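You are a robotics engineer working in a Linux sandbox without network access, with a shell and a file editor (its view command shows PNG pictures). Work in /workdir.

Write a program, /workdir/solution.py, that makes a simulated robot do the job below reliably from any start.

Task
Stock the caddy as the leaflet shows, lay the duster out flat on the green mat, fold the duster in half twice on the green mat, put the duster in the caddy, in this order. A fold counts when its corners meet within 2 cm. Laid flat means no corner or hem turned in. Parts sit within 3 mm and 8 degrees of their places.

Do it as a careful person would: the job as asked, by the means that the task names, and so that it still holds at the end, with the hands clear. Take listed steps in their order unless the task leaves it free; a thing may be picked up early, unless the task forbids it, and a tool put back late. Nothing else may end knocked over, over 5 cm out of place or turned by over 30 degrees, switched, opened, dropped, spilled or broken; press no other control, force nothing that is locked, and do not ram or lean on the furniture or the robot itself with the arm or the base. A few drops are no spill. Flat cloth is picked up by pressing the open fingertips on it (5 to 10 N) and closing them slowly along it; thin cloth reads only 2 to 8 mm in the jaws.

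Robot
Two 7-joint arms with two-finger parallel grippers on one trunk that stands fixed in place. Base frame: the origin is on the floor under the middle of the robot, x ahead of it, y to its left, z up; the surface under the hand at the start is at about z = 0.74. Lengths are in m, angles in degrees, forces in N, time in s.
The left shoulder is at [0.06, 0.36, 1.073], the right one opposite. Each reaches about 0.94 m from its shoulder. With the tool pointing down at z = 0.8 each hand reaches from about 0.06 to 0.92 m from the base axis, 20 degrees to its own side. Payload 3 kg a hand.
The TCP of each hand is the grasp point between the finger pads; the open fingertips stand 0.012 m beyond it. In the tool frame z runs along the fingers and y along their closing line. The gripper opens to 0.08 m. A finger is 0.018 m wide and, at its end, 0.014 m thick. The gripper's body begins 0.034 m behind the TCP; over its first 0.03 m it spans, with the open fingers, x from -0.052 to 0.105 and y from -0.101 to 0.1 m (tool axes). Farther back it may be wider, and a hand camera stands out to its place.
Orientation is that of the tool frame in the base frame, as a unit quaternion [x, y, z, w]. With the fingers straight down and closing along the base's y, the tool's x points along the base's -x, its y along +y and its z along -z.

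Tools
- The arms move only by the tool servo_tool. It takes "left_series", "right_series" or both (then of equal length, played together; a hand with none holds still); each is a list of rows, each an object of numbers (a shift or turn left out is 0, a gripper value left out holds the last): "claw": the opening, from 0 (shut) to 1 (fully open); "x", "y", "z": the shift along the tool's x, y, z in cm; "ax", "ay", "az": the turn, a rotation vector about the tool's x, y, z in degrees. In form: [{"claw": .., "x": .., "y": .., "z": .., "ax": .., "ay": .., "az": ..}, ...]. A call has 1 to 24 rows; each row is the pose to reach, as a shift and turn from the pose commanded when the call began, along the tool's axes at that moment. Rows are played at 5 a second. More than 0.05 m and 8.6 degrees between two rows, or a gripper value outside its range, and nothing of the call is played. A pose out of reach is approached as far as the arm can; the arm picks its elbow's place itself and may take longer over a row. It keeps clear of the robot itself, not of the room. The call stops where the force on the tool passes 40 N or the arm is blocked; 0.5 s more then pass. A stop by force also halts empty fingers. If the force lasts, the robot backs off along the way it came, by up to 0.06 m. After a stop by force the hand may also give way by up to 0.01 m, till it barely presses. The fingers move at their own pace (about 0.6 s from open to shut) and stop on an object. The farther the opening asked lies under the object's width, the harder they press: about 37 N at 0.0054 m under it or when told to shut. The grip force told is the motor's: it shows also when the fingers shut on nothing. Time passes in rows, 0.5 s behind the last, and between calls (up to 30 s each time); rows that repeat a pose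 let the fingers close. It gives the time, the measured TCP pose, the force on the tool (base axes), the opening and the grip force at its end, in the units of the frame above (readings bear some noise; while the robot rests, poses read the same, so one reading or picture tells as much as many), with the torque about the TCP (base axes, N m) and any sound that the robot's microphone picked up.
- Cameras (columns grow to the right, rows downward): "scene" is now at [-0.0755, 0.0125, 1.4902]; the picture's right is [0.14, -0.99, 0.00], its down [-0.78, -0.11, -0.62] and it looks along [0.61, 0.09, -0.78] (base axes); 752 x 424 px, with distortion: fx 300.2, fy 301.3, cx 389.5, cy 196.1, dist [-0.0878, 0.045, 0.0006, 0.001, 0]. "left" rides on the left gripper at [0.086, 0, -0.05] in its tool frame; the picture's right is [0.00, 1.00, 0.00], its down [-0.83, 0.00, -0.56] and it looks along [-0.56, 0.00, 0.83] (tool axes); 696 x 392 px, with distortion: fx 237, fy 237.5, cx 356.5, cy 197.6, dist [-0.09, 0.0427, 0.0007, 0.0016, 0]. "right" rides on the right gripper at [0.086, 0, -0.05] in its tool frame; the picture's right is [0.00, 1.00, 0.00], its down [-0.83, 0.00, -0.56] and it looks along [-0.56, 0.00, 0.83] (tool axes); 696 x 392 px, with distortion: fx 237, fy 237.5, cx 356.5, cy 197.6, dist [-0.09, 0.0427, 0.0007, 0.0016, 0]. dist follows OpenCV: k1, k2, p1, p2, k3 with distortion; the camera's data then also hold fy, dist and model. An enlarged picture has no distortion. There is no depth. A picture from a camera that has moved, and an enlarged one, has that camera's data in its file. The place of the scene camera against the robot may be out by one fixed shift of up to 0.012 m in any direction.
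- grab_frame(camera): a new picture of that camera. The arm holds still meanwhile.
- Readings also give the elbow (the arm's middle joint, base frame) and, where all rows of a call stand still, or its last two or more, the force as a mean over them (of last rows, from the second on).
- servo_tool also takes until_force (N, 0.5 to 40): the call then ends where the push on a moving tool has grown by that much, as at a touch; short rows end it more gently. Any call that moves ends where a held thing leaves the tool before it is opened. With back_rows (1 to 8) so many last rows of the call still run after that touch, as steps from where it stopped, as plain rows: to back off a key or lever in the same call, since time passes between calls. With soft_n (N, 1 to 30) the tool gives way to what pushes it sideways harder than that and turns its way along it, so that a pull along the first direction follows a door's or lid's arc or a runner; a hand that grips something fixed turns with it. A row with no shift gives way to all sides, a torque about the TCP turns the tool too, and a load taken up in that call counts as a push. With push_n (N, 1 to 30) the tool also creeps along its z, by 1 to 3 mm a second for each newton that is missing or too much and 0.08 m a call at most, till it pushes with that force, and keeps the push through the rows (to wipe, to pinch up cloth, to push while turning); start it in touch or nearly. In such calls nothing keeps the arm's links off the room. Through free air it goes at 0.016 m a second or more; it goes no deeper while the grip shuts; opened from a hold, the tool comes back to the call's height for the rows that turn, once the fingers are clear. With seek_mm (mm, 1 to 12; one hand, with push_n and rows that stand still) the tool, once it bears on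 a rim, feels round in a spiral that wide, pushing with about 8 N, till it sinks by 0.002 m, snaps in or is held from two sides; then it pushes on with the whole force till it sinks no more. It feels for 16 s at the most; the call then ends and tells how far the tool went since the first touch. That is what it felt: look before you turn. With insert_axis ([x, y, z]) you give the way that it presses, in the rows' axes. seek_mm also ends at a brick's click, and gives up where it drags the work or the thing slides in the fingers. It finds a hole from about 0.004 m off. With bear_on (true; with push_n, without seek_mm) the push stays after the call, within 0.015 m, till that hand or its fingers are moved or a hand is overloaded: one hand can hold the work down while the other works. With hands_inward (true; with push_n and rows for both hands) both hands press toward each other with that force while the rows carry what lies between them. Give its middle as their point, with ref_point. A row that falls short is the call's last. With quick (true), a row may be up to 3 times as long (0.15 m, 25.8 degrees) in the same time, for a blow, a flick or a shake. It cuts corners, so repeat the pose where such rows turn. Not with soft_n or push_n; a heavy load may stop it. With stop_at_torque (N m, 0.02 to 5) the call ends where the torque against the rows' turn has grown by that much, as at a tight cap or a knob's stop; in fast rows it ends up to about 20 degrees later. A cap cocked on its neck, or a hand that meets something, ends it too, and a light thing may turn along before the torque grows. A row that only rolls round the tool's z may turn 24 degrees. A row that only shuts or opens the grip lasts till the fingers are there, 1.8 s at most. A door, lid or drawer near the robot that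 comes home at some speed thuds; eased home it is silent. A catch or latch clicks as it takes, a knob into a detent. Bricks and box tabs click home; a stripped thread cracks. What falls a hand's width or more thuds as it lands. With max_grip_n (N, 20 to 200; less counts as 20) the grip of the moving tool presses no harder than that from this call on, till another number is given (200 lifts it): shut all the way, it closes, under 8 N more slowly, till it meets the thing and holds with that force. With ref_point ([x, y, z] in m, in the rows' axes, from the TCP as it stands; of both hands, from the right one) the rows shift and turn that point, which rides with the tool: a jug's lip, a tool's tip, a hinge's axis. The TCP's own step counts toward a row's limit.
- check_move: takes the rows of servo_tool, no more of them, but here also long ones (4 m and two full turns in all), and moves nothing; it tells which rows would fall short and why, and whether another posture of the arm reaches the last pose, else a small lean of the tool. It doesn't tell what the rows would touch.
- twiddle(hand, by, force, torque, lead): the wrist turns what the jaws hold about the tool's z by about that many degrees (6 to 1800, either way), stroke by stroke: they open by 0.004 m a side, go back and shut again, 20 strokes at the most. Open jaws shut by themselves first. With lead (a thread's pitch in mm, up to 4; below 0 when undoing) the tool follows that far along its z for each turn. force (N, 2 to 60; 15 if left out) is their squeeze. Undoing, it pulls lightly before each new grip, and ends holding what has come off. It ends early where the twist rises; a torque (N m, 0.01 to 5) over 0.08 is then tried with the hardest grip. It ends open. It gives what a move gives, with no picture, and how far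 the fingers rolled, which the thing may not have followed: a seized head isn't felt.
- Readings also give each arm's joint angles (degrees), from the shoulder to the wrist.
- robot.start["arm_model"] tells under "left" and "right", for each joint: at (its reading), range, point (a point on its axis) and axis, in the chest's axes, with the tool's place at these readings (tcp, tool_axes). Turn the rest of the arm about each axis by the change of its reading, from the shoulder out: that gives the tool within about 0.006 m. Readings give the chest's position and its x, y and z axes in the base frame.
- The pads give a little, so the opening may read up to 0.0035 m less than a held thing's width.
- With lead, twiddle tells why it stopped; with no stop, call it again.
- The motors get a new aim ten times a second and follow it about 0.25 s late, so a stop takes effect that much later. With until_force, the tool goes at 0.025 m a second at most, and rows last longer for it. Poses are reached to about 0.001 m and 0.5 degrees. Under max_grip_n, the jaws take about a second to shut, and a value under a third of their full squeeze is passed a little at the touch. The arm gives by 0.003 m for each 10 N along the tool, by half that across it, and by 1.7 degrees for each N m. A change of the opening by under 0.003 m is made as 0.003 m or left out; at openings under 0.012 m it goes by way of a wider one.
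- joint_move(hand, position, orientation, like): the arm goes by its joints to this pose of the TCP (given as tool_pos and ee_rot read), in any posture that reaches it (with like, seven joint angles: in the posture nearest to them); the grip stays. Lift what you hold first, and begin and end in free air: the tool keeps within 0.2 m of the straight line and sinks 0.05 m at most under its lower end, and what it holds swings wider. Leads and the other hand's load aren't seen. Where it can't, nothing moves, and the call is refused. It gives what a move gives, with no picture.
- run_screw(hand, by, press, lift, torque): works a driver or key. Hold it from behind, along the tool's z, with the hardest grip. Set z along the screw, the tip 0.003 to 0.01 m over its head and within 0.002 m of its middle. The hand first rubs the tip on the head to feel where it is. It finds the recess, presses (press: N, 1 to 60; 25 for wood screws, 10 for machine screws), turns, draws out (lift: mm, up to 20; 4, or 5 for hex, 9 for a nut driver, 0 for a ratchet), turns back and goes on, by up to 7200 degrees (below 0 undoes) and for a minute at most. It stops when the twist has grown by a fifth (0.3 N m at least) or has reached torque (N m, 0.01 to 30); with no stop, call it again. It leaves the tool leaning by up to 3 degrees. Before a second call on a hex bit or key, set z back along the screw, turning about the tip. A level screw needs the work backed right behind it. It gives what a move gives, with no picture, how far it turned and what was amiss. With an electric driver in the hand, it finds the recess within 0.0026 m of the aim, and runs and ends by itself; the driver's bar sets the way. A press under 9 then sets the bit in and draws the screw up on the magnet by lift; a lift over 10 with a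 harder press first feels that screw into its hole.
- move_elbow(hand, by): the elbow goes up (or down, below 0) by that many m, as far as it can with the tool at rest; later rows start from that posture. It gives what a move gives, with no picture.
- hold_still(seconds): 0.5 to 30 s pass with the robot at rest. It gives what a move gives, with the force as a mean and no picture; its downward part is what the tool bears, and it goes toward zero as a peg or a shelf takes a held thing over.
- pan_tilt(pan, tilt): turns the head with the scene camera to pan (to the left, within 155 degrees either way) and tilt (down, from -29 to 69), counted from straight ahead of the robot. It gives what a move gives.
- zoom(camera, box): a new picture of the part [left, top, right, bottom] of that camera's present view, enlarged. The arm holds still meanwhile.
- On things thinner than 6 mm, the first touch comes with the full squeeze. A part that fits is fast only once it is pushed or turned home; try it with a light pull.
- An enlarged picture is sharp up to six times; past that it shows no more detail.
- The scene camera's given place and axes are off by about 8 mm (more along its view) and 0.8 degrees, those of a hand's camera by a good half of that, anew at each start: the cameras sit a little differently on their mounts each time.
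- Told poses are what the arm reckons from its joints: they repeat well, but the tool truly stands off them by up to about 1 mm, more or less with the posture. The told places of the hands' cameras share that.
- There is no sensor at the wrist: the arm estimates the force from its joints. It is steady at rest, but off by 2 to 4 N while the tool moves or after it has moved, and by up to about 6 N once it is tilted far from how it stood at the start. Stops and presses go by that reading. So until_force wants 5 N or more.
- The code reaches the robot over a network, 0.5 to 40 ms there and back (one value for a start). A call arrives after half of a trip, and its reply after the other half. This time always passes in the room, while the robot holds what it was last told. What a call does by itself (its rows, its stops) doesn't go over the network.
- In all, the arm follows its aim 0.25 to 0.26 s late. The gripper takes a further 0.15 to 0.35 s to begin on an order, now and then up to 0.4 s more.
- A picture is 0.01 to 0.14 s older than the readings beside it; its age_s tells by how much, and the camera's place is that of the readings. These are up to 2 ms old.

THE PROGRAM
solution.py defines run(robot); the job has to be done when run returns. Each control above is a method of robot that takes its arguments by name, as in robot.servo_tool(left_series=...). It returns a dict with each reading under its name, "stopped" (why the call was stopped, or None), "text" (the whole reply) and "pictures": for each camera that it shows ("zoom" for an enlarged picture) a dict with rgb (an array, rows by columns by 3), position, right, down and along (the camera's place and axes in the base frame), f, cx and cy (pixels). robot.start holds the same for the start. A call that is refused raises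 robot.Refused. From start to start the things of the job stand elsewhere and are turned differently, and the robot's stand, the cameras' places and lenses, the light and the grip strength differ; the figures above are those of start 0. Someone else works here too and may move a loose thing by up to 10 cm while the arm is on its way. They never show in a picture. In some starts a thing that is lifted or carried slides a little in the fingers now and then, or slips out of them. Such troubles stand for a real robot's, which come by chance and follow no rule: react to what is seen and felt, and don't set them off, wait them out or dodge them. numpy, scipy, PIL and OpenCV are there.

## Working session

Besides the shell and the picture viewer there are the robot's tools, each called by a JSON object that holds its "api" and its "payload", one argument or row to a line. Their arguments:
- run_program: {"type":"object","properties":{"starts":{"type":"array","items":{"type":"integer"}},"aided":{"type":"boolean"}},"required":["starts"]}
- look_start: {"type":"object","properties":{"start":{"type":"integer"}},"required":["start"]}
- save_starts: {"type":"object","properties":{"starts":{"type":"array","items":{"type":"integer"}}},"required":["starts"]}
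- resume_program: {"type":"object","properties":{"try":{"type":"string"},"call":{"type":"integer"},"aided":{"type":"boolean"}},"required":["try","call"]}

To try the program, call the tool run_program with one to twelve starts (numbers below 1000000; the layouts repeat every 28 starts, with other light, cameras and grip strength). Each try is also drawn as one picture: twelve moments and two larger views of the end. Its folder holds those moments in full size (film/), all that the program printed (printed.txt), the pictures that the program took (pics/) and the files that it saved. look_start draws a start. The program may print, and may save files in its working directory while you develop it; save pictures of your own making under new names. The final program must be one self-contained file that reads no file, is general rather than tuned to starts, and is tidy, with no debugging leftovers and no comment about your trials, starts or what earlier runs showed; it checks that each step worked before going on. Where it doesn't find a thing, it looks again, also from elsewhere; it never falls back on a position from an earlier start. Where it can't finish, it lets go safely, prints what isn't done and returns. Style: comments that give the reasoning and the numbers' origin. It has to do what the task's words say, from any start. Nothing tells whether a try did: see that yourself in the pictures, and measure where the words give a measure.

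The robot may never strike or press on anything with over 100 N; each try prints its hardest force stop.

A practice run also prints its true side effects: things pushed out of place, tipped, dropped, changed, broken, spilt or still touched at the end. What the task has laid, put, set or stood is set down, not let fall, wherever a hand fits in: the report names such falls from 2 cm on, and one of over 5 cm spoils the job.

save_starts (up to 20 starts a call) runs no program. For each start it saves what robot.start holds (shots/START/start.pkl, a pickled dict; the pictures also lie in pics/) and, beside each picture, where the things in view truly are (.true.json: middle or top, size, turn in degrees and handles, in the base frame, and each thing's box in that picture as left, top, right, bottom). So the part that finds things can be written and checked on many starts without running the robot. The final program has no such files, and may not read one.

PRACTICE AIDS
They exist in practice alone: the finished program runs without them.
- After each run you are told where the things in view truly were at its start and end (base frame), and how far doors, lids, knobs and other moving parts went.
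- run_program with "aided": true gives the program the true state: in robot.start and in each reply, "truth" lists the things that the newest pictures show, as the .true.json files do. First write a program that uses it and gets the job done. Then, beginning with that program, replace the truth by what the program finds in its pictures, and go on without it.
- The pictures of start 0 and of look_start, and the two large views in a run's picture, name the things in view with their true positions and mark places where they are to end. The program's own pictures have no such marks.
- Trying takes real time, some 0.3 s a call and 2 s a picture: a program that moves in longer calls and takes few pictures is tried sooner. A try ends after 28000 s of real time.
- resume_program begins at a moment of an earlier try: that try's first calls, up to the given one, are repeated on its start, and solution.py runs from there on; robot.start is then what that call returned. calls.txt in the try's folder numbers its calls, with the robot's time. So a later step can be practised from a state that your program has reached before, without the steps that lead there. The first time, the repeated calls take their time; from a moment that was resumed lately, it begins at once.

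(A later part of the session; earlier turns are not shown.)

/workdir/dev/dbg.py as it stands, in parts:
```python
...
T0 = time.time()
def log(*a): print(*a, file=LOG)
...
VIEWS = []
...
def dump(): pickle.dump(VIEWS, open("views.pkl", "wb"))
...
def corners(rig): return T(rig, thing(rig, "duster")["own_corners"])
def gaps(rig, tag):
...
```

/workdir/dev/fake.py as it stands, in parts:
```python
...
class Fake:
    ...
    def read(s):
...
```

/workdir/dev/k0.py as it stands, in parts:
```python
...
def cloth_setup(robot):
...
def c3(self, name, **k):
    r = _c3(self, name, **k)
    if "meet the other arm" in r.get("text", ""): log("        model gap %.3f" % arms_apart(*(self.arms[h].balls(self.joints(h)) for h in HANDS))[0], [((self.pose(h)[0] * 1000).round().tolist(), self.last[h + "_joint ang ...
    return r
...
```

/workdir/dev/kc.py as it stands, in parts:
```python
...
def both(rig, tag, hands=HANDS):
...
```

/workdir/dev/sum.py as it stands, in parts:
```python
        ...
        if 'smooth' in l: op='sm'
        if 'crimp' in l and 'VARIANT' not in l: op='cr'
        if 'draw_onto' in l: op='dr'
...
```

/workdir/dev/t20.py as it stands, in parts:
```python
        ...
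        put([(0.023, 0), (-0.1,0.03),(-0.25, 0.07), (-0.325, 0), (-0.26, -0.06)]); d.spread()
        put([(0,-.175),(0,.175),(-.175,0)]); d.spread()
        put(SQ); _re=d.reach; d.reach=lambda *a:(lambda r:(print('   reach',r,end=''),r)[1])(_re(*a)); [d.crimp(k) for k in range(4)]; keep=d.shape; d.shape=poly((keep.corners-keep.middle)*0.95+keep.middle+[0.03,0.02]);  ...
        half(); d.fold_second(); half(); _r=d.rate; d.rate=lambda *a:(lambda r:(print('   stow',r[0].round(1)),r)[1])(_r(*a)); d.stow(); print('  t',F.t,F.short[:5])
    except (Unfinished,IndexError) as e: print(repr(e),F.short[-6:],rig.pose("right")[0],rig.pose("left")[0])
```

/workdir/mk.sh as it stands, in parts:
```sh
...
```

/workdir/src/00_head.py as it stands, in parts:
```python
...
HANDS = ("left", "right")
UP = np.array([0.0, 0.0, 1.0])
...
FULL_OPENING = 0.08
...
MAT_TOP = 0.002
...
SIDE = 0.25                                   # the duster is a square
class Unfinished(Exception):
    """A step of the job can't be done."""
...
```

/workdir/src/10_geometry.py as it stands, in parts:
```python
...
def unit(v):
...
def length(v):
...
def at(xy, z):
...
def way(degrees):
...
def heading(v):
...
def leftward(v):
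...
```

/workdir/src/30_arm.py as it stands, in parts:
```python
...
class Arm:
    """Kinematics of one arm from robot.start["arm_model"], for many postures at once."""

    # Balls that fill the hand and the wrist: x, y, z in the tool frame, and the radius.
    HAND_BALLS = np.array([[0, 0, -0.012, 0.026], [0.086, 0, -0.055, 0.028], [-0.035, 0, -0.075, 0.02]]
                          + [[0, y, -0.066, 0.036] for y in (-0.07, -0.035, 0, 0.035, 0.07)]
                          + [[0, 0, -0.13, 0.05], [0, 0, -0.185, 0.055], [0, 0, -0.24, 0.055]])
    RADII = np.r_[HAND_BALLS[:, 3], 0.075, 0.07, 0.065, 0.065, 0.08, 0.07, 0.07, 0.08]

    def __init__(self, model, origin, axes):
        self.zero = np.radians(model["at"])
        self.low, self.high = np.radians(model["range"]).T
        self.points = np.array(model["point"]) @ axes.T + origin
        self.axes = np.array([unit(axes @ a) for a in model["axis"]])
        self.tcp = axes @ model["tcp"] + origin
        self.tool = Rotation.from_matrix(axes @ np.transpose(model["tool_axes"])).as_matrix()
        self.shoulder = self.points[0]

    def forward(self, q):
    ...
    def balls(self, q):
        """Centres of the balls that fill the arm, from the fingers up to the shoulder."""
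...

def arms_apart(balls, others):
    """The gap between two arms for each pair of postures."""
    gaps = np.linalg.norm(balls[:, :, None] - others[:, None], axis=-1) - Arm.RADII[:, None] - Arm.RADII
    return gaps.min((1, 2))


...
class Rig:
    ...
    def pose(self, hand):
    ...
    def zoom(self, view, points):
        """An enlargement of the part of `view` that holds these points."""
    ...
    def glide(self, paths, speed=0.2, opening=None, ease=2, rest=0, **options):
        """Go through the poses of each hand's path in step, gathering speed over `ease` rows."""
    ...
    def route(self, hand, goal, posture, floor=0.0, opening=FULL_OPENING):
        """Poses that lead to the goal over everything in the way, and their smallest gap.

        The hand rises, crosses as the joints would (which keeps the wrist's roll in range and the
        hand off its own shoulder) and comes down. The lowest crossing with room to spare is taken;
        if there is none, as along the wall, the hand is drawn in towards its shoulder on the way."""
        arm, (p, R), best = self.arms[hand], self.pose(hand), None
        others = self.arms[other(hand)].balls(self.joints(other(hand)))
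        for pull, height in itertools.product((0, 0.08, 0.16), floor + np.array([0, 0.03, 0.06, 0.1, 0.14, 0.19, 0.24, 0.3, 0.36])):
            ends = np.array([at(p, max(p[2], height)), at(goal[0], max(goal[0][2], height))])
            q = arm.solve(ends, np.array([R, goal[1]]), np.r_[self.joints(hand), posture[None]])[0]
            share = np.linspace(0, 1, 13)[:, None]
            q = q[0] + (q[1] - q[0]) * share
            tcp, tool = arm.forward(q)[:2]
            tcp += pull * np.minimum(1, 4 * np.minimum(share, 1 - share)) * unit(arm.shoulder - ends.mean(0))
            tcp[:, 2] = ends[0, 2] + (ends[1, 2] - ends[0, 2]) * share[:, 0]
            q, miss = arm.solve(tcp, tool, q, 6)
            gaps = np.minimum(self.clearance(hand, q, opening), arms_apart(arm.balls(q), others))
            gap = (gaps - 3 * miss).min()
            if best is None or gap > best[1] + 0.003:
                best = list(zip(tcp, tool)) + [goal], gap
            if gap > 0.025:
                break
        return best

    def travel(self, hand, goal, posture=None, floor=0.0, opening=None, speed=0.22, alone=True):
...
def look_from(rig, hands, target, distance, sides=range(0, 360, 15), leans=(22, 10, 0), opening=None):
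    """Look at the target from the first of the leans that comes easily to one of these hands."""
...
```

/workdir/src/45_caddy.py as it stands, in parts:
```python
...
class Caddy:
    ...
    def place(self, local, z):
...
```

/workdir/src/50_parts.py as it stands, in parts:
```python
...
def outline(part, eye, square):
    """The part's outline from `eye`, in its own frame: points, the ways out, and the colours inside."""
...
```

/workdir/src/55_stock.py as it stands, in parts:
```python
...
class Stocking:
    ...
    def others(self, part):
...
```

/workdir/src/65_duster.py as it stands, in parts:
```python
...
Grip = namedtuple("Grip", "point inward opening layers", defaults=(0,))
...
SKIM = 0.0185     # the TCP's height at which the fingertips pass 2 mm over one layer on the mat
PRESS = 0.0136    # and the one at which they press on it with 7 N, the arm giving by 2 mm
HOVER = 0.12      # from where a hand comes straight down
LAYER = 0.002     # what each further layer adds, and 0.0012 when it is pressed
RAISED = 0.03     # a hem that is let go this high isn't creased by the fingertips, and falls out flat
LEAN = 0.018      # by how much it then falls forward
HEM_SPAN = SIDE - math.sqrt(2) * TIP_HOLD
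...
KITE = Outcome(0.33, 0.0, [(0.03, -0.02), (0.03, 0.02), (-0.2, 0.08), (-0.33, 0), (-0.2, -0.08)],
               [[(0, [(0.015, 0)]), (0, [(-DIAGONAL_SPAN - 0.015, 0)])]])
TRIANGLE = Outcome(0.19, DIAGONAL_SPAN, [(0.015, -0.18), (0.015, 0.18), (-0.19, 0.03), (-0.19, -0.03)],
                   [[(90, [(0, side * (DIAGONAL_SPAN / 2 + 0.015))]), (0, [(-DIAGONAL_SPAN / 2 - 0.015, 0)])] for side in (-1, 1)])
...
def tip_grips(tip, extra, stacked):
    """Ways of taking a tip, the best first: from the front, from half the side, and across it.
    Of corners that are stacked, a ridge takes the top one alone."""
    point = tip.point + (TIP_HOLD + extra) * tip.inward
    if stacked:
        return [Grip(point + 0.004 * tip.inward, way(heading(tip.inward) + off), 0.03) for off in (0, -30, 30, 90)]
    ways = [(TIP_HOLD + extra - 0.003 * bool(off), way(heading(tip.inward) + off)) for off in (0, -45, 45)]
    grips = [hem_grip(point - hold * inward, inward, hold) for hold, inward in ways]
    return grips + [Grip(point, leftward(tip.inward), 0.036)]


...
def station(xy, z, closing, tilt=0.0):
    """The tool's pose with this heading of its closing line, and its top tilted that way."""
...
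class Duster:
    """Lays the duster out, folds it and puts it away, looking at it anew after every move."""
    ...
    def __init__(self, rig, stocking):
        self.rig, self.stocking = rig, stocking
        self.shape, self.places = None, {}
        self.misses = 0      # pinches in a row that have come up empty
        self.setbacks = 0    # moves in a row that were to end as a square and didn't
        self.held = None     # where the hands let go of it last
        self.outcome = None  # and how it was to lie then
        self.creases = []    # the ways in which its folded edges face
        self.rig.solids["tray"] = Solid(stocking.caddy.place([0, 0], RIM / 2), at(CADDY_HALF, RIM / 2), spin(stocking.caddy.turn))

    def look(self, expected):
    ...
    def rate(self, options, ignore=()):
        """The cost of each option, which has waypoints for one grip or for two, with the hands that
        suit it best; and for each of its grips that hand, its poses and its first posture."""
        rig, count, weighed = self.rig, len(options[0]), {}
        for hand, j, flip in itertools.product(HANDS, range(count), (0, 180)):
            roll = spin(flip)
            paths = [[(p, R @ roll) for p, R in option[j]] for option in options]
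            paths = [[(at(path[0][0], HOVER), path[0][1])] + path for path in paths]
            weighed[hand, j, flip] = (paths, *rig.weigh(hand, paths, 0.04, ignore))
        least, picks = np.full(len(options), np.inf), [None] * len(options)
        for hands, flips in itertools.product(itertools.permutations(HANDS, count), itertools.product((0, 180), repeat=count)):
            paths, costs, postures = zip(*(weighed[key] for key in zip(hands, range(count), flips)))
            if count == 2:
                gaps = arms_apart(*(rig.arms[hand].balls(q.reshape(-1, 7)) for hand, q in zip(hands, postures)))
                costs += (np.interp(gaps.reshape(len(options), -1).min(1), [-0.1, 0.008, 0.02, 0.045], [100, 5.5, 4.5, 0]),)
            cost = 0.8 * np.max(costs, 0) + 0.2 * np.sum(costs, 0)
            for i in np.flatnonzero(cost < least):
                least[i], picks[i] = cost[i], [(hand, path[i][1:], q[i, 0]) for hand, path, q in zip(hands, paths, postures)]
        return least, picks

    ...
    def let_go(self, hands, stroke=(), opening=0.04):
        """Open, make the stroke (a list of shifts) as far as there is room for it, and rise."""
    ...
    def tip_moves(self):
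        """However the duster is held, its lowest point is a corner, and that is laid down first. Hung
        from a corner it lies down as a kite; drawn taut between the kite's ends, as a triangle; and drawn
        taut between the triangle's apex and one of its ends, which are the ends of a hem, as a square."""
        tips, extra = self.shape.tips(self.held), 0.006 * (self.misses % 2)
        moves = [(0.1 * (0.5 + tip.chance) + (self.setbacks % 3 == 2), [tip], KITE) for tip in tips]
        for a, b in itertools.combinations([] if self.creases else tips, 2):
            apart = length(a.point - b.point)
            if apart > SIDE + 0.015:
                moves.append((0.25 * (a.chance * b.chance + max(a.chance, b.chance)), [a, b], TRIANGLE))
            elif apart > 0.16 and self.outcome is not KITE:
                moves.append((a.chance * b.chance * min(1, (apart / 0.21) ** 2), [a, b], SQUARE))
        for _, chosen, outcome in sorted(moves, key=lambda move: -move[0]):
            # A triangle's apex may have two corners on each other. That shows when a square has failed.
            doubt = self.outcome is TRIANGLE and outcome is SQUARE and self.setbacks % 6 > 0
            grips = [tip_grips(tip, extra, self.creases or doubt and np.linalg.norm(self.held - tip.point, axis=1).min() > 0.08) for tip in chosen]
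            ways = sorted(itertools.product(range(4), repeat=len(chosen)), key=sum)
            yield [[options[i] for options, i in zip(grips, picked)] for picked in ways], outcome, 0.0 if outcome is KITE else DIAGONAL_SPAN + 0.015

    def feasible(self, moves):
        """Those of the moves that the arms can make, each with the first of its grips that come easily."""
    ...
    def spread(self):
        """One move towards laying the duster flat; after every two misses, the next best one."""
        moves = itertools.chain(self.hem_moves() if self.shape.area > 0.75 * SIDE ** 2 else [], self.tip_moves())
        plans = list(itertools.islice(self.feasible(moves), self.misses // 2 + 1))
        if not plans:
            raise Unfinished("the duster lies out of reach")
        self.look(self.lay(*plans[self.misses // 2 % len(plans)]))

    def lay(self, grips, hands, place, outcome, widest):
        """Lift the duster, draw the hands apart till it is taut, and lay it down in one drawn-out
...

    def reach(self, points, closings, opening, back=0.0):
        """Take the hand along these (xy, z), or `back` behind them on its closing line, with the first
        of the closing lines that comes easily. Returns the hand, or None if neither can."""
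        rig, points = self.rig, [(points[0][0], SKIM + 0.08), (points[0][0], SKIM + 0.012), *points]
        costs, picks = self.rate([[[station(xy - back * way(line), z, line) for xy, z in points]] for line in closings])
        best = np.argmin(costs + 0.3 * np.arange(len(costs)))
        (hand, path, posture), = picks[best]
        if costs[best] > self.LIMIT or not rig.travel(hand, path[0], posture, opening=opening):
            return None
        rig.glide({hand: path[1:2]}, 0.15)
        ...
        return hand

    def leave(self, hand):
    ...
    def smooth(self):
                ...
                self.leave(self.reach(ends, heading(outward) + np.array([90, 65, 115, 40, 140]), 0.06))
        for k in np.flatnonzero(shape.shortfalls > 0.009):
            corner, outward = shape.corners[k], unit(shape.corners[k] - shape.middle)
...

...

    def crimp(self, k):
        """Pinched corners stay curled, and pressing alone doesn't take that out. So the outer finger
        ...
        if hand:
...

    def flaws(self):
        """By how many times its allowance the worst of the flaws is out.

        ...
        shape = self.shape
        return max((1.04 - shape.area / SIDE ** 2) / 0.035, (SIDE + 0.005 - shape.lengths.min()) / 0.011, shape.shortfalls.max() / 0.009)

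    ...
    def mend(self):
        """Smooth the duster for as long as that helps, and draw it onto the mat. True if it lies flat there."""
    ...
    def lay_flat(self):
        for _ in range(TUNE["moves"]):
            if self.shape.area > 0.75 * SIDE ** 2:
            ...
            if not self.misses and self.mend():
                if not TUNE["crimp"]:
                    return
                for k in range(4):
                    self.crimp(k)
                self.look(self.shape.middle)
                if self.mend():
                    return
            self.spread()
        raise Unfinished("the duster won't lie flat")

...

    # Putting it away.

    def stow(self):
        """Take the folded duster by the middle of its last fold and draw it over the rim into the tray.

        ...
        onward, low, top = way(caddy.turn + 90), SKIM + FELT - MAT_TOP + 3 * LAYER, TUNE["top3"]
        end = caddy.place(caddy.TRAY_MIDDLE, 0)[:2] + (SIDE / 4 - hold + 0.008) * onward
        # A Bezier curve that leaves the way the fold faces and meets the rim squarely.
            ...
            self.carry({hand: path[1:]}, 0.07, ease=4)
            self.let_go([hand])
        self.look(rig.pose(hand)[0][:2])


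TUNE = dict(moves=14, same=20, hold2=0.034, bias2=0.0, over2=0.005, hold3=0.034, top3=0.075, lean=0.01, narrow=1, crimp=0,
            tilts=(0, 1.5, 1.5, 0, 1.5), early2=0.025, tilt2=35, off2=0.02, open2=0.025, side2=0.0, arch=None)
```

View /workdir/view/m.png

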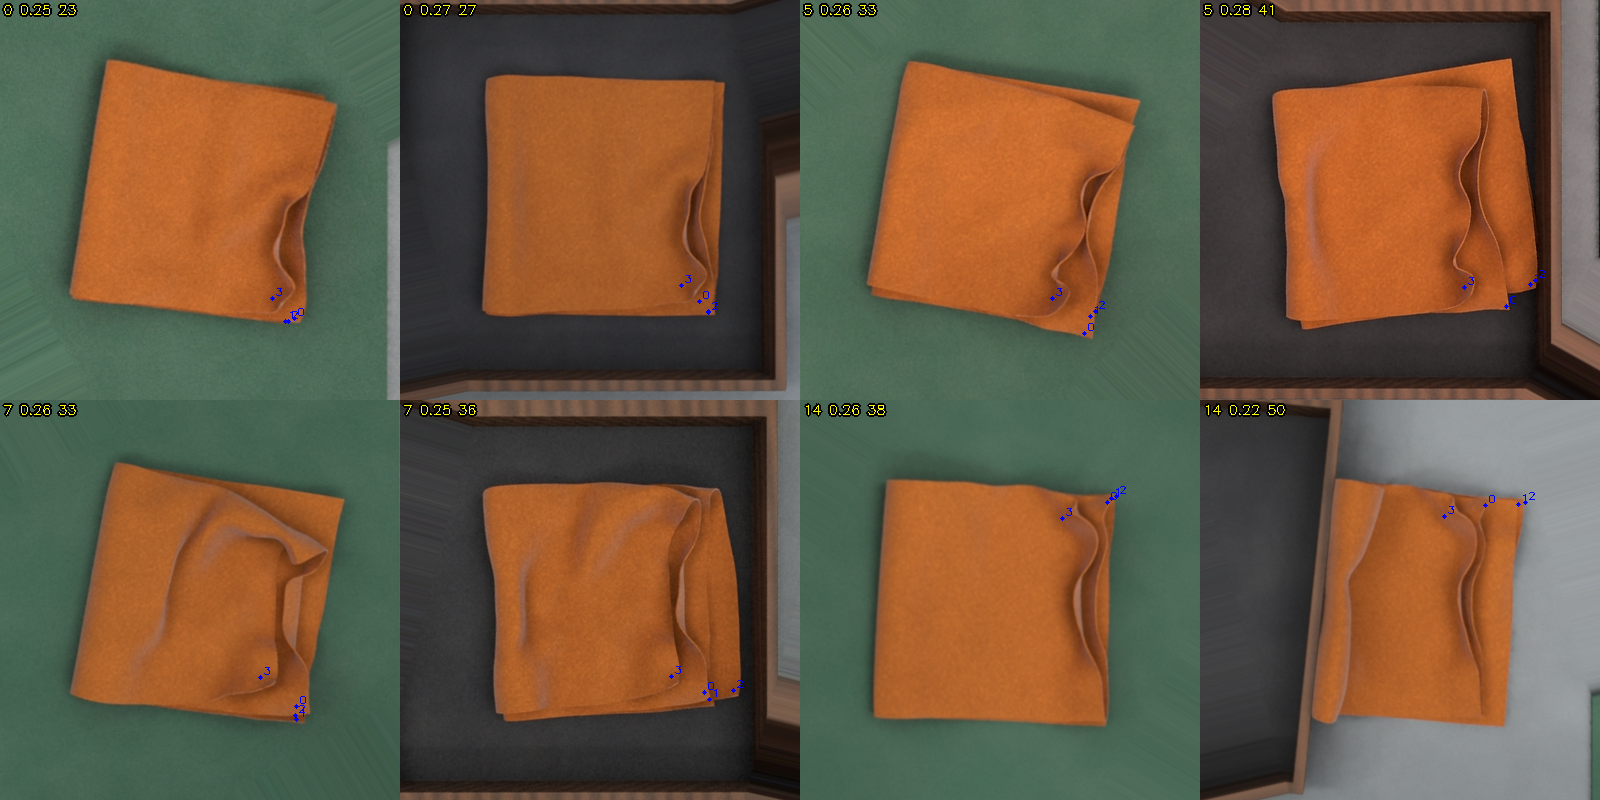

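```bash
cd /workdir; cp -r src src_bak_074; python3 - <<'E'
import re
p='src/30_arm.py'; s=open(p).read()
s=s.replace("""    RADII = np.r_[HAND_BALLS[:, 3], 0.075, 0.07, 0.065, 0.065, 0.08, 0.07, 0.07, 0.08]
""","""    RADII = np.r_[HAND_BALLS[:, 3], 0.075, 0.07, 0.065, 0.065, 0.08, 0.07, 0.07, 0.08]
    # The robot stalls when the other arm comes within 0.05 of the wrist or the forearm's end.
    BERTHS = RADII + np.r_[[0] * len(HAND_BALLS), 0.042, 0.025, [0] * 6]
""")
s=s.replace("""    gaps = np.linalg.norm(balls[:, :, None] - others[:, None], axis=-1) - Arm.RADII[:, None] - Arm.RADII
""","""    gaps = np.linalg.norm(balls[:, :, None] - others[:, None], axis=-1) - np.maximum(Arm.BERTHS[:, None] + Arm.RADII, Arm.RADII[:, None] + Arm.BERTHS)
""")
s=s.replace("""            gap = (gaps - 3 * miss).min()
            if best is None or gap > best[1] + 0.003:
                best = list(zip(tcp, tool)) + [goal], gap
            if gap > 0.025:
                break
        return best
""","""            gaps -= 3 * miss
            want = length(np.maximum(0, 0.025 - gaps))
            if want < least - 0.002:
                least, best = want, (list(zip(tcp, tool)) + [goal], gaps.min())
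            if not want:
                break
        return best
""")
s=s.replace("arm, (p, R), best = self.arms[hand], self.pose(hand), None","arm, (p, R), least, best = self.arms[hand], self.pose(hand), np.inf, None")
open(p,'w').write(s)
p='src/65_duster.py'; s=open(p).read()
a=s.index("    def crimp(self, k):"); b=s.index("    def flaws(self):")
s=s[:a]+'''    def peel(self):
        """Where a triangle's two halves cover each other, so do the corners at its apex, and a pinch
        would take both. A fingertip draws the upper one back."""
        shape, outward = self.shape, leftward(unit(self.held[1] - self.held[0]))
        outward *= np.sign((shape.middle - self.held[0]) @ outward)
        start, low = shape.outline[np.argmax(shape.outline @ outward)] - 0.04 * outward, PRESS + PRESSED_LAYER
        self.leave(self.reach([(start, SKIM + LAYER), (start, low), (start - 0.045 * outward, low)], heading(outward) + np.arange(0, 180, 30), 0.002))

'''+s[b:]
s=s.replace("LAYER = 0.002     # what each further layer adds, and 0.0012 when it is pressed\n","LAYER = 0.002     # what each further layer adds,\nPRESSED_LAYER = 0.0012   # and when it is pressed\n")
s=s.replace("""                if not TUNE["crimp"]:
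                    return
                for k in range(4):
                    self.crimp(k)
                self.look(self.shape.middle)
                if self.mend():
                    return
            self.spread()
""","""                return
            if self.outcome is TRIANGLE and self.shape.area < 0.535 * SIDE ** 2 and self.misses % 2 == 0:
                self.peel()
                self.look(self.shape.middle)
            self.spread()
            self.curl += 0.00015
""")
s=s.replace("""        for _ in range(TUNE["moves"]):""","""        self.curl = 0.0085
        for _ in range(TUNE["moves"]):""")
s=s.replace("shape.shortfalls.max() / 0.009)","shape.shortfalls.max() / self.curl)").replace("np.flatnonzero(shape.shortfalls > 0.009)","np.flatnonzero(shape.shortfalls > self.curl)")
s=s.replace("""        self.creases = []    # the ways in which its folded edges face
""","""        self.creases = []    # the ways in which its folded edges face
        self.curl = 0.0      # by how much a corner may fall short because it curls up
""")
s=s.replace("""        return [Grip(point + 0.004 * tip.inward, way(heading(tip.inward) + off), 0.03) for off in (0, -30, 30, 90)]""",
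"""        return [Grip(point + 0.017 * tip.inward, way(heading(tip.inward) + off), 0.044) for off in (0, -30, 30, 90)]""")
s=s.replace("""(self.setbacks % 3 == 2), [tip], KITE)""","""(self.setbacks % 3 == 2 or self.misses // 4 % 2), [tip], KITE)""")
a=s.index("            # A triangle's apex may have two corners"); b=s.index("            ways = sorted(itertools.product(range(4)")
s=s[:a]+"            grips = [tip_grips(tip, extra, self.creases) for tip in chosen]\n"+s[b:]
s=s.replace("""        plans = list(itertools.islice(self.feasible(moves), self.misses // 2 + 1))""","""        plans = list(itertools.islice(self.feasible(moves), self.misses // 2 % 2 + 1))""")
s=s.replace("self.look(self.lay(*plans[self.misses // 2 % len(plans)]))","self.look(self.lay(*plans[-1]))")
s=s.replace("""for line in closings])
        best""","""for line in closings], ["tray"] * bool(self.creases))
        best""")
s=s.replace("""    def reach(self, points, closings, opening, back=0.0):
        \"\"\"Take the hand along these (xy, z), or `back` behind them on its closing line, with the first
        of the closing lines that comes easily. Returns the hand, or None if neither can.\"\"\"""","""    def reach(self, points, closings, opening):
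        \"\"\"Take a hand along these (xy, z) with the first of the closing lines that comes easily.
        Returns the hand, or None if neither can.\"\"\"""").replace("station(xy - back * way(line), z, line)","station(xy, z, line)")
s=s.replace("""    # Putting it away.
""","""    def stroke(self, drag, skim):
        \"\"\"Draw the top layer taut towards the corners and skim on over them.\"\"\"
        shape, (first, second) = self.shape, self.creases
        outward, corner = unit(-0.45 * first - second), shape.corners[np.argmin(shape.corners @ (first + second))]
        floor = self.stocking.caddy.floor(shape.middle) - MAT_TOP
        start, high, low = corner + 0.012 * first - TUNE["from"] * outward, SKIM + floor + TUNE["skim"], PRESS + floor + 3 * PRESSED_LAYER + TUNE["light"]
        points = [(start, high)] + [(start, low), (start + drag * outward, low), (start + drag * outward, high)] * bool(drag) + [(start + (TUNE["from"] + drag) * outward, high)] * skim
        self.leave(self.reach(points, heading(outward) + np.array([90, 65, 115, 40, 140, 15, 165]), 0.01))

    # Putting it away.
""")
s=s.replace("""            self.let_go([hand])
        self.look(rig""","""            self.let_go([hand])
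            self.creases = [way(heading(crease) + steps[-1][2]) for crease in self.creases]
        self.look(rig""")
s=s.replace("narrow=1, crimp=0,","narrow=1, skim=0.005, light=0.001,").replace("TUNE = dict(moves=14,","TUNE = dict({'from': 0.07}, moves=14,")
open(p,'w').write(s)
E
cat > dev/k9.py <<'E'
import os
def variant():
    for i in range(1000):
        try: os.mkdir("/workdir/ctr/%d" % i); return i
        except FileExistsError: pass
def noted(name):
    f = getattr(Duster, name)
    def g(self, *a):
        log("        " + name, *a); return f(self, *a)
    setattr(Duster, name, g)
for name in ("smooth", "peel", "draw_onto_mat"): noted(name)
_reach = Duster.reach
def reach_(self, *a):
    r = _reach(self, *a)
    if r is None: log("        no reach")
    return r
Duster.reach = reach_
def stack(d, tag):
    K = corners(d.rig) * 1000; D = K[:, None] - K; u, v = d.creases; A = K[d.order]
    log("RESULT %s gap %d (%d) " % (tag, np.linalg.norm(D, axis=2).max(), np.linalg.norm(D[..., :2], axis=2).max()) + ' '.join('(%d,%d,z%d)' % ((a - A[0])[:2] @ u, (a - A[0])[:2] @ v, a[2]) for a in A), "mid", (d.shape.middle * 1000).round())
def near(d, tag):
    rig = d.rig; c = d.shape.corners[np.argmin(d.shape.corners @ sum(d.creases))]; c = at(c + 0.02 * unit(sum(d.creases)), 0.01); rig.tag = "near " + tag
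    v = look_from(rig, HANDS, c, 0.2, leans=(10, 0, 22), opening=FULL_OPENING); box = [c + [x, y, 0] for x in (-.05, .05) for y in (-.05, .05)]; rig.zoom(v, box); VIEWS[-1]["creases"] = d.creases
    p, R = rig.pose(v.camera); rig.glide({v.camera: [(p + 0.03 * R[:, 1] + 0.005 * UP, R)]}); rig.zoom(rig.look(v.camera), box); VIEWS[-1]["creases"] = d.creases; rig.tag = ""
def strokes(d, tag):
    for drag, skim in TUNE["ops"]:
        d.stroke(drag, skim); d.look(d.shape.middle); stack(d, "%s+%s%s" % (tag, "drag" * bool(drag), "skim" * skim))
def run(robot):
    try:
        lines = open("/workdir/dev/variants.txt").read().strip().split("\n"); V = variant() % len(lines); log("VARIANT", V, lines[V]); TUNE.update(eval("dict(%s)" % lines[V]))
        rig, s = cloth_setup(robot); d = Duster(rig, s); d.look([0.28, -0.02])
        d.lay_flat(); F = corners(rig)[:, :2]; F = F - F.mean(0)
        log("FLAT", rig.n)
        for n, f in enumerate((d.fold_first, d.fold_second)):
            for _ in range(3):
                if len(d.creases) == n: f()
            if len(d.creases) == n: raise Unfinished("no fold")
            log("FOLD%d" % (n + 1), rig.n, d.creases[-1])
        u, v = d.creases; d.order = np.argsort([(3 if p @ u > 0 else 2) if p @ v > 0 else (0 if p @ u > 0 else 1) for p in F]); log("ORDER", d.order.tolist())
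        stack(d, "fold2"); near(d, "fold2"); strokes(d, "fold2"); log("STROKED", rig.n)
        d.stow(); log("STOWED", rig.n); stack(d, "stow"); near(d, "stow"); strokes(d, "stow")
    except Unfinished as e: log("UNFINISHED", e); print(e)
    finally: dump(); log("real %.0f" % (time.time() - T0))
E
sed -i "s/if 'crimp' in l and 'VARIANT' not in l: op='cr'/if 'peel' in l: op='pl'/" dev/sum.py
sed -i 's/\[d.crimp(k) for k in range(4)\]; //; s/put(\[(0,-.175),(0,.175),(-.175,0)\]); d.spread()/put([(0,-.175),(0,.175),(-.175,0)]); d.curl=.009; d.peel(); d.spread()/; s/half(); _r=d.rate;/half(); d.stroke(.02,True); _r=d.rate;/; s/d.stow(); print/d.stow(); d.shape=poly(np.array([[-1,-1],[1,-1],[1,1],[-1,1]])*.064+[-.015,.306]); d.stroke(.02,True); print/' dev/t20.py
./mk.sh dev/dbg.py dev/k0.py dev/kc.py dev/k9.py; python3 dev/t20.py 4 23 2 0 14 7 2>&1 | cut -c1-230
```

```text
UNDEFINED top side
UNDEFINED top x
UNDEFINED top y
built 2221 lines; run
4
   plan 0.33 cost 0.0 (150, [0.0, 0.0], 0.0) [('right', [208.0, -22.0], -108, [-130.0, 75.0])] 2.4s
   plan 0.19 cost 0.1 (60, [0.04, -0.02], 5.6) [('left', [-142.0, 83.0], -117, [-49.0, 133.0]), ('right', [145.0, -84.0], -120, [217.0, -21.0])] 4.4s
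   plan 0.225 cost 25.0 (258, [0.0, 0.009], 20.1) [('right', [0.0, -89.0], 151, [88.0, -102.0]), ('left', [-63.0, 137.0], 39, [-125.0, -56.0])] 5.6s
   plan 0.19 cost 0.1 (60, [0.04, -0.02], 5.6) [('right', [227.0, -31.0], -95, [217.0, -21.0]), ('left', [-63.0, 137.0], 39, [-49.0, 133.0])] 2.2s
   reach right   reach right   reach right   reach right   reach right   reach right   reach right   reach right   reach right  sq 1.1436735418742698
   fold [([-0.5, -0.9], 15.0, -4.5), ([0.9, -0.5], 373.0, -3.2), ([0.5, 0.9], 24.1, -0.5), ([-0.9, 0.5], 450.3, -3.2)]
IndexError('list index out of range') [(213.6, 'right', 0.015), (213.8, 'right', 0.025), (214.0, 'right', 0.033), (214.2, 'right', 0.035)] [-0.1088  0.014   0.0985] [-0.9595  0.8294  0.32  ]
23
   plan 0.33 cost 0.0 (225, [0.0, 0.0], 0.1) [('left', [208.0, -22.0], -108, [-106.0, -106.0])] 2.0s
   plan 0.19 cost 5.8 (135, [0.06, -0.04], 2.8) [('right', [-117.0, -116.0], -42, [-111.0, -87.0]), ('left', [118.0, 118.0], 135, [107.0, 131.0])] 3.9s
   plan 0.225 cost 4.3 (180, [0.027, -0.036], 11.1) [('right', [116.0, -96.0], -134, [-63.0, -145.0]), ('left', [126.0, 129.0], -65, [-63.0, 73.0])] 5.6s
   reach left   reach left   reach left   reach left   reach left   reach right   reach left   reach left   reach left  sq 1.1436713122102575
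   fold [([-0.0, -1.0], 87.9, -3.1), ([1.0, -0.0], 4.4, -4.3), ([0.0, 1.0], 30.8, -3.1), ([-1.0, 0.0], 0.0, -0.7)]
   fold [([-0.0, -1.0], 0.0, -1.1), ([0.0, 1.0], 0.0, -5.1)]
   reach left   stow [0.]
   stow [13.9 16.7 17.5 18.  12.1 11.8 12.5]
   reach None  t 375.79999999998984 [(154.6, 'left', 0.005), (154.8, 'left', 0.016), (155.0, 'left', 0.025), (155.7, 'left', 0.009), (155.9, 'left', 0.027)]
2
   plan 0.33 cost 0.0 (45, [0.0, 0.0], 0.1) [('right', [208.0, -22.0], -108, [106.0, 106.0])] 2.0s
   plan 0.19 cost 1.1 (315, [-0.04, 0.04], 4.6) [('left', [117.0, 116.0], 138, [131.0, 87.0]), ('right', [-118.0, -118.0], -45, [-87.0, -131.0])] 3.8s
   plan 0.225 cost 5.0 (12, [0.0, -0.009], 4.4) [('left', [-96.0, 96.0], 46, [65.0, 116.0]), ('right', [-99.0, -138.0], -20, [111.0, -97.0])] 5.6s
   reach left   reach left   reach left   reach None   reach right   reach right   reach right   reach left   reach left  sq 1.1436715055441906
   fold [([0.2, -1.0], 45.6, -3.1), ([1.0, 0.2], 4.5, -0.7), ([-0.2, 1.0], 36.1, -3.1), ([-1.0, -0.2], 0.1, -4.3)]
   fold [([0.2, -1.0], 0.9, -1.1), ([-0.2, 1.0], 0.1, -5.0)]
   reach left   stow [0.]
   stow [13.9 16.7 17.5 18.  12.1 11.8 12.5]
   reach None  t 371.29999999999006 [(109.1, 'left', 0.009), (110.0, 'left', 0.006), (110.2, 'left', 0.009), (111.1, 'left', 0.006), (111.3, 'left', 0.009)]
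0
   plan 0.33 cost 0.0 (150, [0.0, 0.0], 0.0) [('right', [208.0, -22.0], -108, [-130.0, 75.0])] 2.2s
   plan 0.19 cost 0.0 (60, [0.02, -0.02], 1.5) [('left', [-142.0, 83.0], 63, [-69.0, 133.0]), ('right', [145.0, -84.0], -120, [197.0, -21.0])] 4.2s
   plan 0.225 cost 12.1 (192, [0.0, -0.009], 3.3) [('right', [-20.0, -89.0], 151, [-65.0, -134.0]), ('left', [207.0, -31.0], 85, [-111.0, 79.0])] 5.6s
   plan 0.225 cost 2.3 (-12, [0.0, 0.009], 2.2) [('right', [-20.0, -89.0], -29, [65.0, -116.0]), ('left', [-83.0, 137.0], 39, [111.0, 97.0])] 3.2s
   reach left   reach left   reach left   reach right   reach right   reach right   reach None   reach left   reach left  sq 1.1436726129766697
   fold [([-0.2, -1.0], 21.6, -3.1), ([1.0, -0.2], 0.1, -0.7), ([0.2, 1.0], 29.5, -3.1), ([-1.0, 0.2], 0.1, -4.3)]
   fold [([-0.2, -1.0], 10.5, -1.1), ([0.2, 1.0], 0.1, -5.0)]
   reach left   stow [0.]
   stow [13.9 16.7 17.5 18.  12.1 11.8 12.5]
   reach None  t 354.09999999999087 []
14
   plan 0.33 cost 0.0 (150, [0.06, 0.0], 0.6) [('left', [208.0, -22.0], -108, [-70.0, 75.0])] 2.2s
   plan 0.19 cost 1.1 (45, [0.02, -0.04], 5.5) [('left', [-82.0, 83.0], 63, [-27.0, 131.0]), ('right', [205.0, -84.0], -120, [191.0, -87.0])] 4.0s
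   plan 0.225 cost 3.0 (0, [0.018, 0.009], 2.0) [('right', [-36.0, -96.0], -44, [108.0, -100.0]), ('left', [-39.0, 138.0], 24, [108.0, 118.0])] 5.2s
   reach left   reach left   reach left   reach None   reach left   reach left   reach left   reach left   reach left  sq 1.1436713150834132
   fold [([-0.0, -1.0], 91.9, -3.1), ([1.0, -0.0], 0.1, -0.7), ([0.0, 1.0], 33.7, -3.1), ([-1.0, -0.0], 0.1, -4.3)]
   fold [([-0.0, -1.0], 8.6, -1.1), ([0.0, 1.0], 0.1, -5.1)]
   reach left   stow [0.]
   stow [13.9 16.7 17.5 18.  12.1 11.8 12.5]
   reach None  t 329.2999999999921 []
7
   plan 0.33 cost 0.0 (150, [0.0, 0.0], 0.0) [('right', [208.0, -22.0], -108, [-130.0, 75.0])] 2.0s
   plan 0.19 cost 0.0 (60, [0.0, -0.02], 1.4) [('left', [-142.0, 83.0], 63, [-89.0, 133.0]), ('right', [145.0, -84.0], -120, [177.0, -21.0])] 3.7s
   plan 0.225 cost 13.9 (192, [0.0, -0.009], 3.3) [('right', [-40.0, -89.0], 151, [-65.0, -134.0]), ('left', [187.0, -31.0], 85, [-111.0, 79.0])] 5.1s
   plan 0.225 cost 2.1 (-12, [0.0, 0.009], 2.2) [('right', [-40.0, -89.0], -29, [65.0, -116.0]), ('left', [-103.0, 137.0], 39, [111.0, 97.0])] 3.1s
   reach left   reach left   reach left   reach right   reach right   reach right   reach None   reach left   reach left  sq 1.1436726129766697
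   fold [([-0.2, -1.0], 24.9, -3.1), ([1.0, -0.2], 0.1, -0.7), ([0.2, 1.0], 32.4, -3.1), ([-1.0, 0.2], 0.1, -4.3)]
   fold [([-0.2, -1.0], 10.5, -1.1), ([0.2, 1.0], 0.1, -5.0)]
   reach left   stow [0.]
   stow [13.9 16.7 17.5 18.  12.1 11.8 12.5]
   reach None  t 365.1999999999904 [(319.5, 'right', 0.004), (323.1, 'right', 0.015), (323.3, 'right', 0.039)]
```

```bash
cd /workdir; grep -n "meet\|FOLD\|FLAT\|take\|plan fold" runs/071_start4/log.txt | cut -c1-220 | tail -22; python3 - <<'E'
p='src/30_arm.py'; s=open(p).read()
s=s.replace("""    # The robot stalls when the other arm comes within 0.05 of the wrist or the forearm's end.
    BERTHS = RADII + np.r_[[0] * len(HAND_BALLS), 0.042, 0.025, [0] * 6]
""","""    # The robot gives the wrist and the forearm's end this much more room, and may stall an arm for it.
    BERTHS = np.r_[[0] * len(HAND_BALLS), 0.042, 0.025, [0] * 6]
""")
s=s.replace("""def arms_apart(balls, others):
    \"\"\"The gap between two arms for each pair of postures.\"\"\"
    gaps = np.linalg.norm(balls[:, :, None] - others[:, None], axis=-1) - np.maximum(Arm.BERTHS[:, None] + Arm.RADII, Arm.RADII[:, None] + Arm.BERTHS)
    return gaps.min((1, 2))
""","""def arms_apart(balls, others):
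    \"\"\"The gap between two arms for each pair of postures, and what the berths leave of it.\"\"\"
    gaps = np.linalg.norm(balls[:, :, None] - others[:, None], axis=-1) - Arm.RADII[:, None] - Arm.RADII
    return gaps.min((1, 2)), (gaps - np.maximum(Arm.BERTHS[:, None], Arm.BERTHS)).min((1, 2))
""")
s=s.replace("arms_apart(arm.balls(q), others))","arms_apart(arm.balls(q), others)[1])")
open(p,'w').write(s)
p='src/65_duster.py'; s=open(p).read()
s=s.replace("""                gaps = arms_apart(*(rig.arms[hand].balls(q.reshape(-1, 7)) for hand, q in zip(hands, postures)))
                costs += (np.interp(gaps.reshape(len(options), -1).min(1), [-0.1, 0.008, 0.02, 0.045], [100, 5.5, 4.5, 0]),)
""","""                gaps = arms_apart(*(rig.arms[hand].balls(q.reshape(-1, 7)) for hand, q in zip(hands, postures)))
                gap, berth = np.reshape(gaps, (2, len(options), -1)).min(2)
                costs += (np.maximum(np.interp(gap, [-0.1, 0.008, 0.02, 0.045], [100, 5.5, 4.5, 0]), np.interp(berth, [-0.03, 0.005, 0.03], [6.2, 4.8, 0])),)
""")
s=s.replace("unit(-0.45 * first - second)","unit(-0.2 * first - second)").replace("np.array([90, 65, 115, 40, 140, 15, 165]), 0.01))","np.array([90, 60, 120, 30, 150, 15, 165, 0]), 0.01))")
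s=s.replace("end = caddy.place(caddy.TRAY_MIDDLE, 0)[:2]","end = caddy.place(caddy.TRAY_MIDDLE - [0.015, 0], 0)[:2]")
open(p,'w').write(s)
E
sed -i 's/\[-.015,.306\]/[-.03,.306]/' dev/t20.py; sed -i 's/for h in HANDS))\[0\], \[((self/for h in HANDS))[0][0], [((self/' dev/k0.py; grep -n arms_apart src/*.py dev/k0.py | cut -c1-150
./mk.sh dev/dbg.py dev/k0.py dev/kc.py dev/k9.py; python3 dev/t20.py 4 23 2 2>&1 | cut -c1-200
```

```text
22:  93.0 call 47 take True [('right', [208.0, -39.0], 'slide', 1.8)]
30: 151.2 call 68 take True [('left', [-142.0, 66.0], 'slide', 1.6), ('right', [125.0, -72.0], 'slide', 1.6)]
38: 226.0 call 94 take True [('right', [159.0, -37.0], 'slide', 7.9), ('left', [-20.0, 71.0], 'slide', 1.7)]
40:   call 97 servo_tool | left hand out of reach, approached as far as the arm can: row 15 (row 15: the arm would meet the other arm; short by 0.014 m and 0.0 degrees) [('left', [-104.0, 36.0, 156.0], [1.0, -1.0, 0.0]),
43:   call 101 servo_tool | left hand out of reach, approached as far as the arm can: row 5 (row 5: the arm would meet the other arm; short by 0.013 m and 0.0 degrees) [('left', [-111.0, 2.0, 126.0], [-0.0, 1.0, -2.0]), 
45:   call 102 servo_tool | left hand out of reach, approached as far as the arm can: row 3 (row 3: the arm would meet the other arm; short by 0.013 m and 0.0 degrees) [('left', [-114.0, -6.0, 147.0], [1.0, 0.0, -2.0]), 
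53: 305.4 call 120 take True [('right', [121.0, 120.0], 'slide', 7.5), ('left', [-88.0, 162.0], 'slide', 2.0)]
62: 374.8 call 144 take True [('right', [82.0, 141.0], 'tip', 2.0), ('left', [-98.0, 168.0], 'slide', 6.5)]
71: 459.6 call 170 take True [('right', [116.0, 70.0], 'slide', 6.5), ('left', [-93.0, 78.0], 'slide', 7.0)]
73:   call 178 servo_tool | left hand out of reach, approached as far as the arm can: row 4 (row 4: the arm would meet the other arm; short by 0.01 m and 0.0 degrees) [('left', [-130.0, -105.0, 100.0], [1.0, -1.0, 0.0]),
87: 650.2 call 242 take True [('right', [131.0, 91.0], 'slide', 1.7), ('left', [-78.0, 150.0], 'slide', 1.7)]
106:FLAT 304
107:        plan fold [([-0.1, -1.0], 4.2, -0.8), ([1.0, -0.2], 1032.1, -3.1), ([0.1, 1.0], 17.5, -4.3), ([-1.0, 0.2], 338.4, -3.1)]
111: 831.5 call 317 take True [('left', [-112.0, 21.0], 'tip', 2.1), ('right', [95.0, -3.0], 'tip', 2.0)]
115:FOLD1 330 [-0.1176 -0.9931]
116:        plan fold [([1.0, -0.2], 0.0, -3.0), ([-1.0, 0.2], 0.0, -3.6)]
118: 877.2 call 336 take True [('right', [-99.0, 35.0], 'slide', 2.3)]
123:FOLD2 345 [-0.9877  0.1561]
125: 903.4 call 351 take True [('right', [29.0, 17.0], 'slide', 4.6)]
src/30_arm.py:90:def arms_apart(balls, others):
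src/30_arm.py:253:            gaps = np.minimum(self.clearance(hand, q, opening), arms_apart(arm.balls(q), others)[1])
src/65_duster.py:123:                gaps = arms_apart(*(rig.arms[hand].balls(q.reshape(-1, 7)) for hand, q in zip(hands, postures)))
dev/k0.py:76:    if "meet the other arm" in r.get("text", ""): log("        model gap %.3f" % arms_apart(*(self.arms[h].balls(self.joints(h)) for h in
UNDEFINED top side
UNDEFINED top x
UNDEFINED top y
built 2222 lines; run
4
   plan 0.33 cost 0.0 (150, [0.0, 0.0], 0.0) [('right', [208.0, -22.0], -108, [-130.0, 75.0])] 2.2s
   plan 0.19 cost 0.0 (285, [0.0, 0.0], 5.0) [('left', [-142.0, 83.0], 63, [-126.0, -124.0]), ('right', [145.0, -84.0], -120, [171.0, -45.0])] 4.1s
   plan 0.225 cost 5.6 (258, [0.0, 0.009], 12.4) [('left', [-21.0, 77.0], -164, [-125.0, -56.0]), ('right', [184.0, -38.0], -96, [88.0, -102.0])] 5.4s
   reach left   reach right   reach right   reach right   reach right   reach left   reach None   reach right   reach left  sq 1.1436712820141421
   fold [([-0.2, -1.0], 5.6, -0.7), ([1.0, -0.2], 1032.1, -3.1), ([0.2, 1.0], 10.3, -4.3), ([-1.0, 0.2], 362.1, -3.1)]
   fold [([1.0, -0.2], 0.0, -2.7), ([-1.0, 0.2], 0.0, -3.5)]
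   reach right   stow [0.]
   stow [17.1 15.9 15.9 11.5 12.  12.1 11.7 12.1]
   reach None  t 374.3999999999898 [(256.5, 'right', 0.008), (256.7, 'right', 0.018), (256.9, 'right', 0.026), (257.1, 'right', 0.029)]
23
   plan 0.33 cost 0.0 (225, [0.0, 0.0], 0.1) [('left', [208.0, -22.0], -108, [-106.0, -106.0])] 2.2s
   plan 0.19 cost 4.8 (45, [0.06, -0.04], 2.3) [('right', [-117.0, -116.0], -42, [231.0, -87.0]), ('left', [118.0, 118.0], 135, [13.0, 131.0])] 4.1s
   plan 0.225 cost 36.7 (180, [0.027, -0.036], 11.1) [('right', [4.0, -96.0], 136, [-63.0, -145.0]), ('left', [238.0, -99.0], 70, [-63.0, 73.0])] 5.6s
   plan 0.225 cost 2.3 (180, [0.027, -0.036], 11.1) [('right', [4.0, -96.0], -44, [-63.0, -145.0]), ('left', [1.0, 138.0], 24, [-63.0, 73.0])] 3.5s
   reach left   reach left   reach left   reach left   reach left   reach right   reach left   reach left   reach left  sq 1.1436713122102575
   fold [([-0.0, -1.0], 66.0, -3.1), ([1.0, -0.0], 4.4, -4.3), ([0.0, 1.0], 5.8, -3.1), ([-1.0, 0.0], 0.0, -0.7)]
   fold [([-0.0, -1.0], 0.0, -1.1), ([0.0, 1.0], 0.0, -5.1)]
   reach left   stow [0.]
   stow [17.1 15.9 15.9 11.5 12.  12.1 11.7 12.1]
   reach None  t 374.99999999998994 [(158.9, 'left', 0.005), (159.1, 'left', 0.016), (159.3, 'left', 0.025), (160.0, 'left', 0.009), (160.2, 'left', 0.027)]
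2
   plan 0.33 cost 0.0 (45, [0.0, 0.0], 0.1) [('right', [208.0, -22.0], -108, [106.0, 106.0])] 1.9s
   plan 0.19 cost 1.1 (45, [0.02, -0.04], 1.9) [('left', [117.0, 116.0], 138, [-27.0, 131.0]), ('right', [-118.0, -118.0], 135, [191.0, -87.0])] 3.8s
   plan 0.225 cost 10.0 (78, [0.0, -0.009], 6.2) [('left', [-36.0, -96.0], 136, [-88.0, 102.0]), ('right', [198.0, -99.0], -110, [125.0, 56.0])] 5.5s
   plan 0.225 cost 5.1 (12, [0.0, -0.009], 4.4) [('right', [-36.0, -96.0], -44, [111.0, -97.0]), ('left', [-39.0, 138.0], 24, [65.0, 116.0])] 2.9s
   reach left   reach left   reach left   reach None   reach right   reach right   reach right   reach left   reach left  sq 1.1436715055441906
   fold [([0.2, -1.0], 23.7, -3.1), ([1.0, 0.2], 4.5, -0.7), ([-0.2, 1.0], 7.6, -3.1), ([-1.0, -0.2], 0.1, -4.3)]
   fold [([0.2, -1.0], 0.9, -1.1), ([-0.2, 1.0], 0.1, -5.0)]
   reach left   stow [0.]
   stow [17.1 15.9 15.9 11.5 12.  12.1 11.7 12.1]
   reach None  t 371.49999999999005 []
```

```bash
cd /workdir; sed -i 's/(start + (TUNE\["from"\] + drag) \* outward, high)/(start + (TUNE["from"] + 0.5 * drag) * outward, high)/; s/(SIDE \/ 4 - hold + 0.008) \* onward/(SIDE \/ 4 - hold + 0.018) * onward/' src/65_duster.py; sed -i 's/\[-.03,.306\]/[-.03,.316]/' dev/t20.py
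cat > dev/variants.txt <<'E'
moves=18, top3=0.095, tilt2=35, ops=[(0,True),(0.02,False)]
moves=18, top3=0.095, tilt2=20, ops=[(0.02,False),(0,True)]
E
rm -rf ctr/*; ./mk.sh dev/dbg.py dev/k0.py dev/kc.py dev/k9.py; python3 dev/t20.py 2 2>&1 | cut -c1-200 | tail -4
```

```text
UNDEFINED top side
UNDEFINED top x
UNDEFINED top y
built 2222 lines; run
   fold [([0.2, -1.0], 0.9, -1.1), ([-0.2, 1.0], 0.1, -5.0)]
   reach left   stow [0.8]
   stow [17.6 13.9 17.6 14.3  9.9  9.4  9.5  9.9]
   reach None  t 371.29999999999006 []
```

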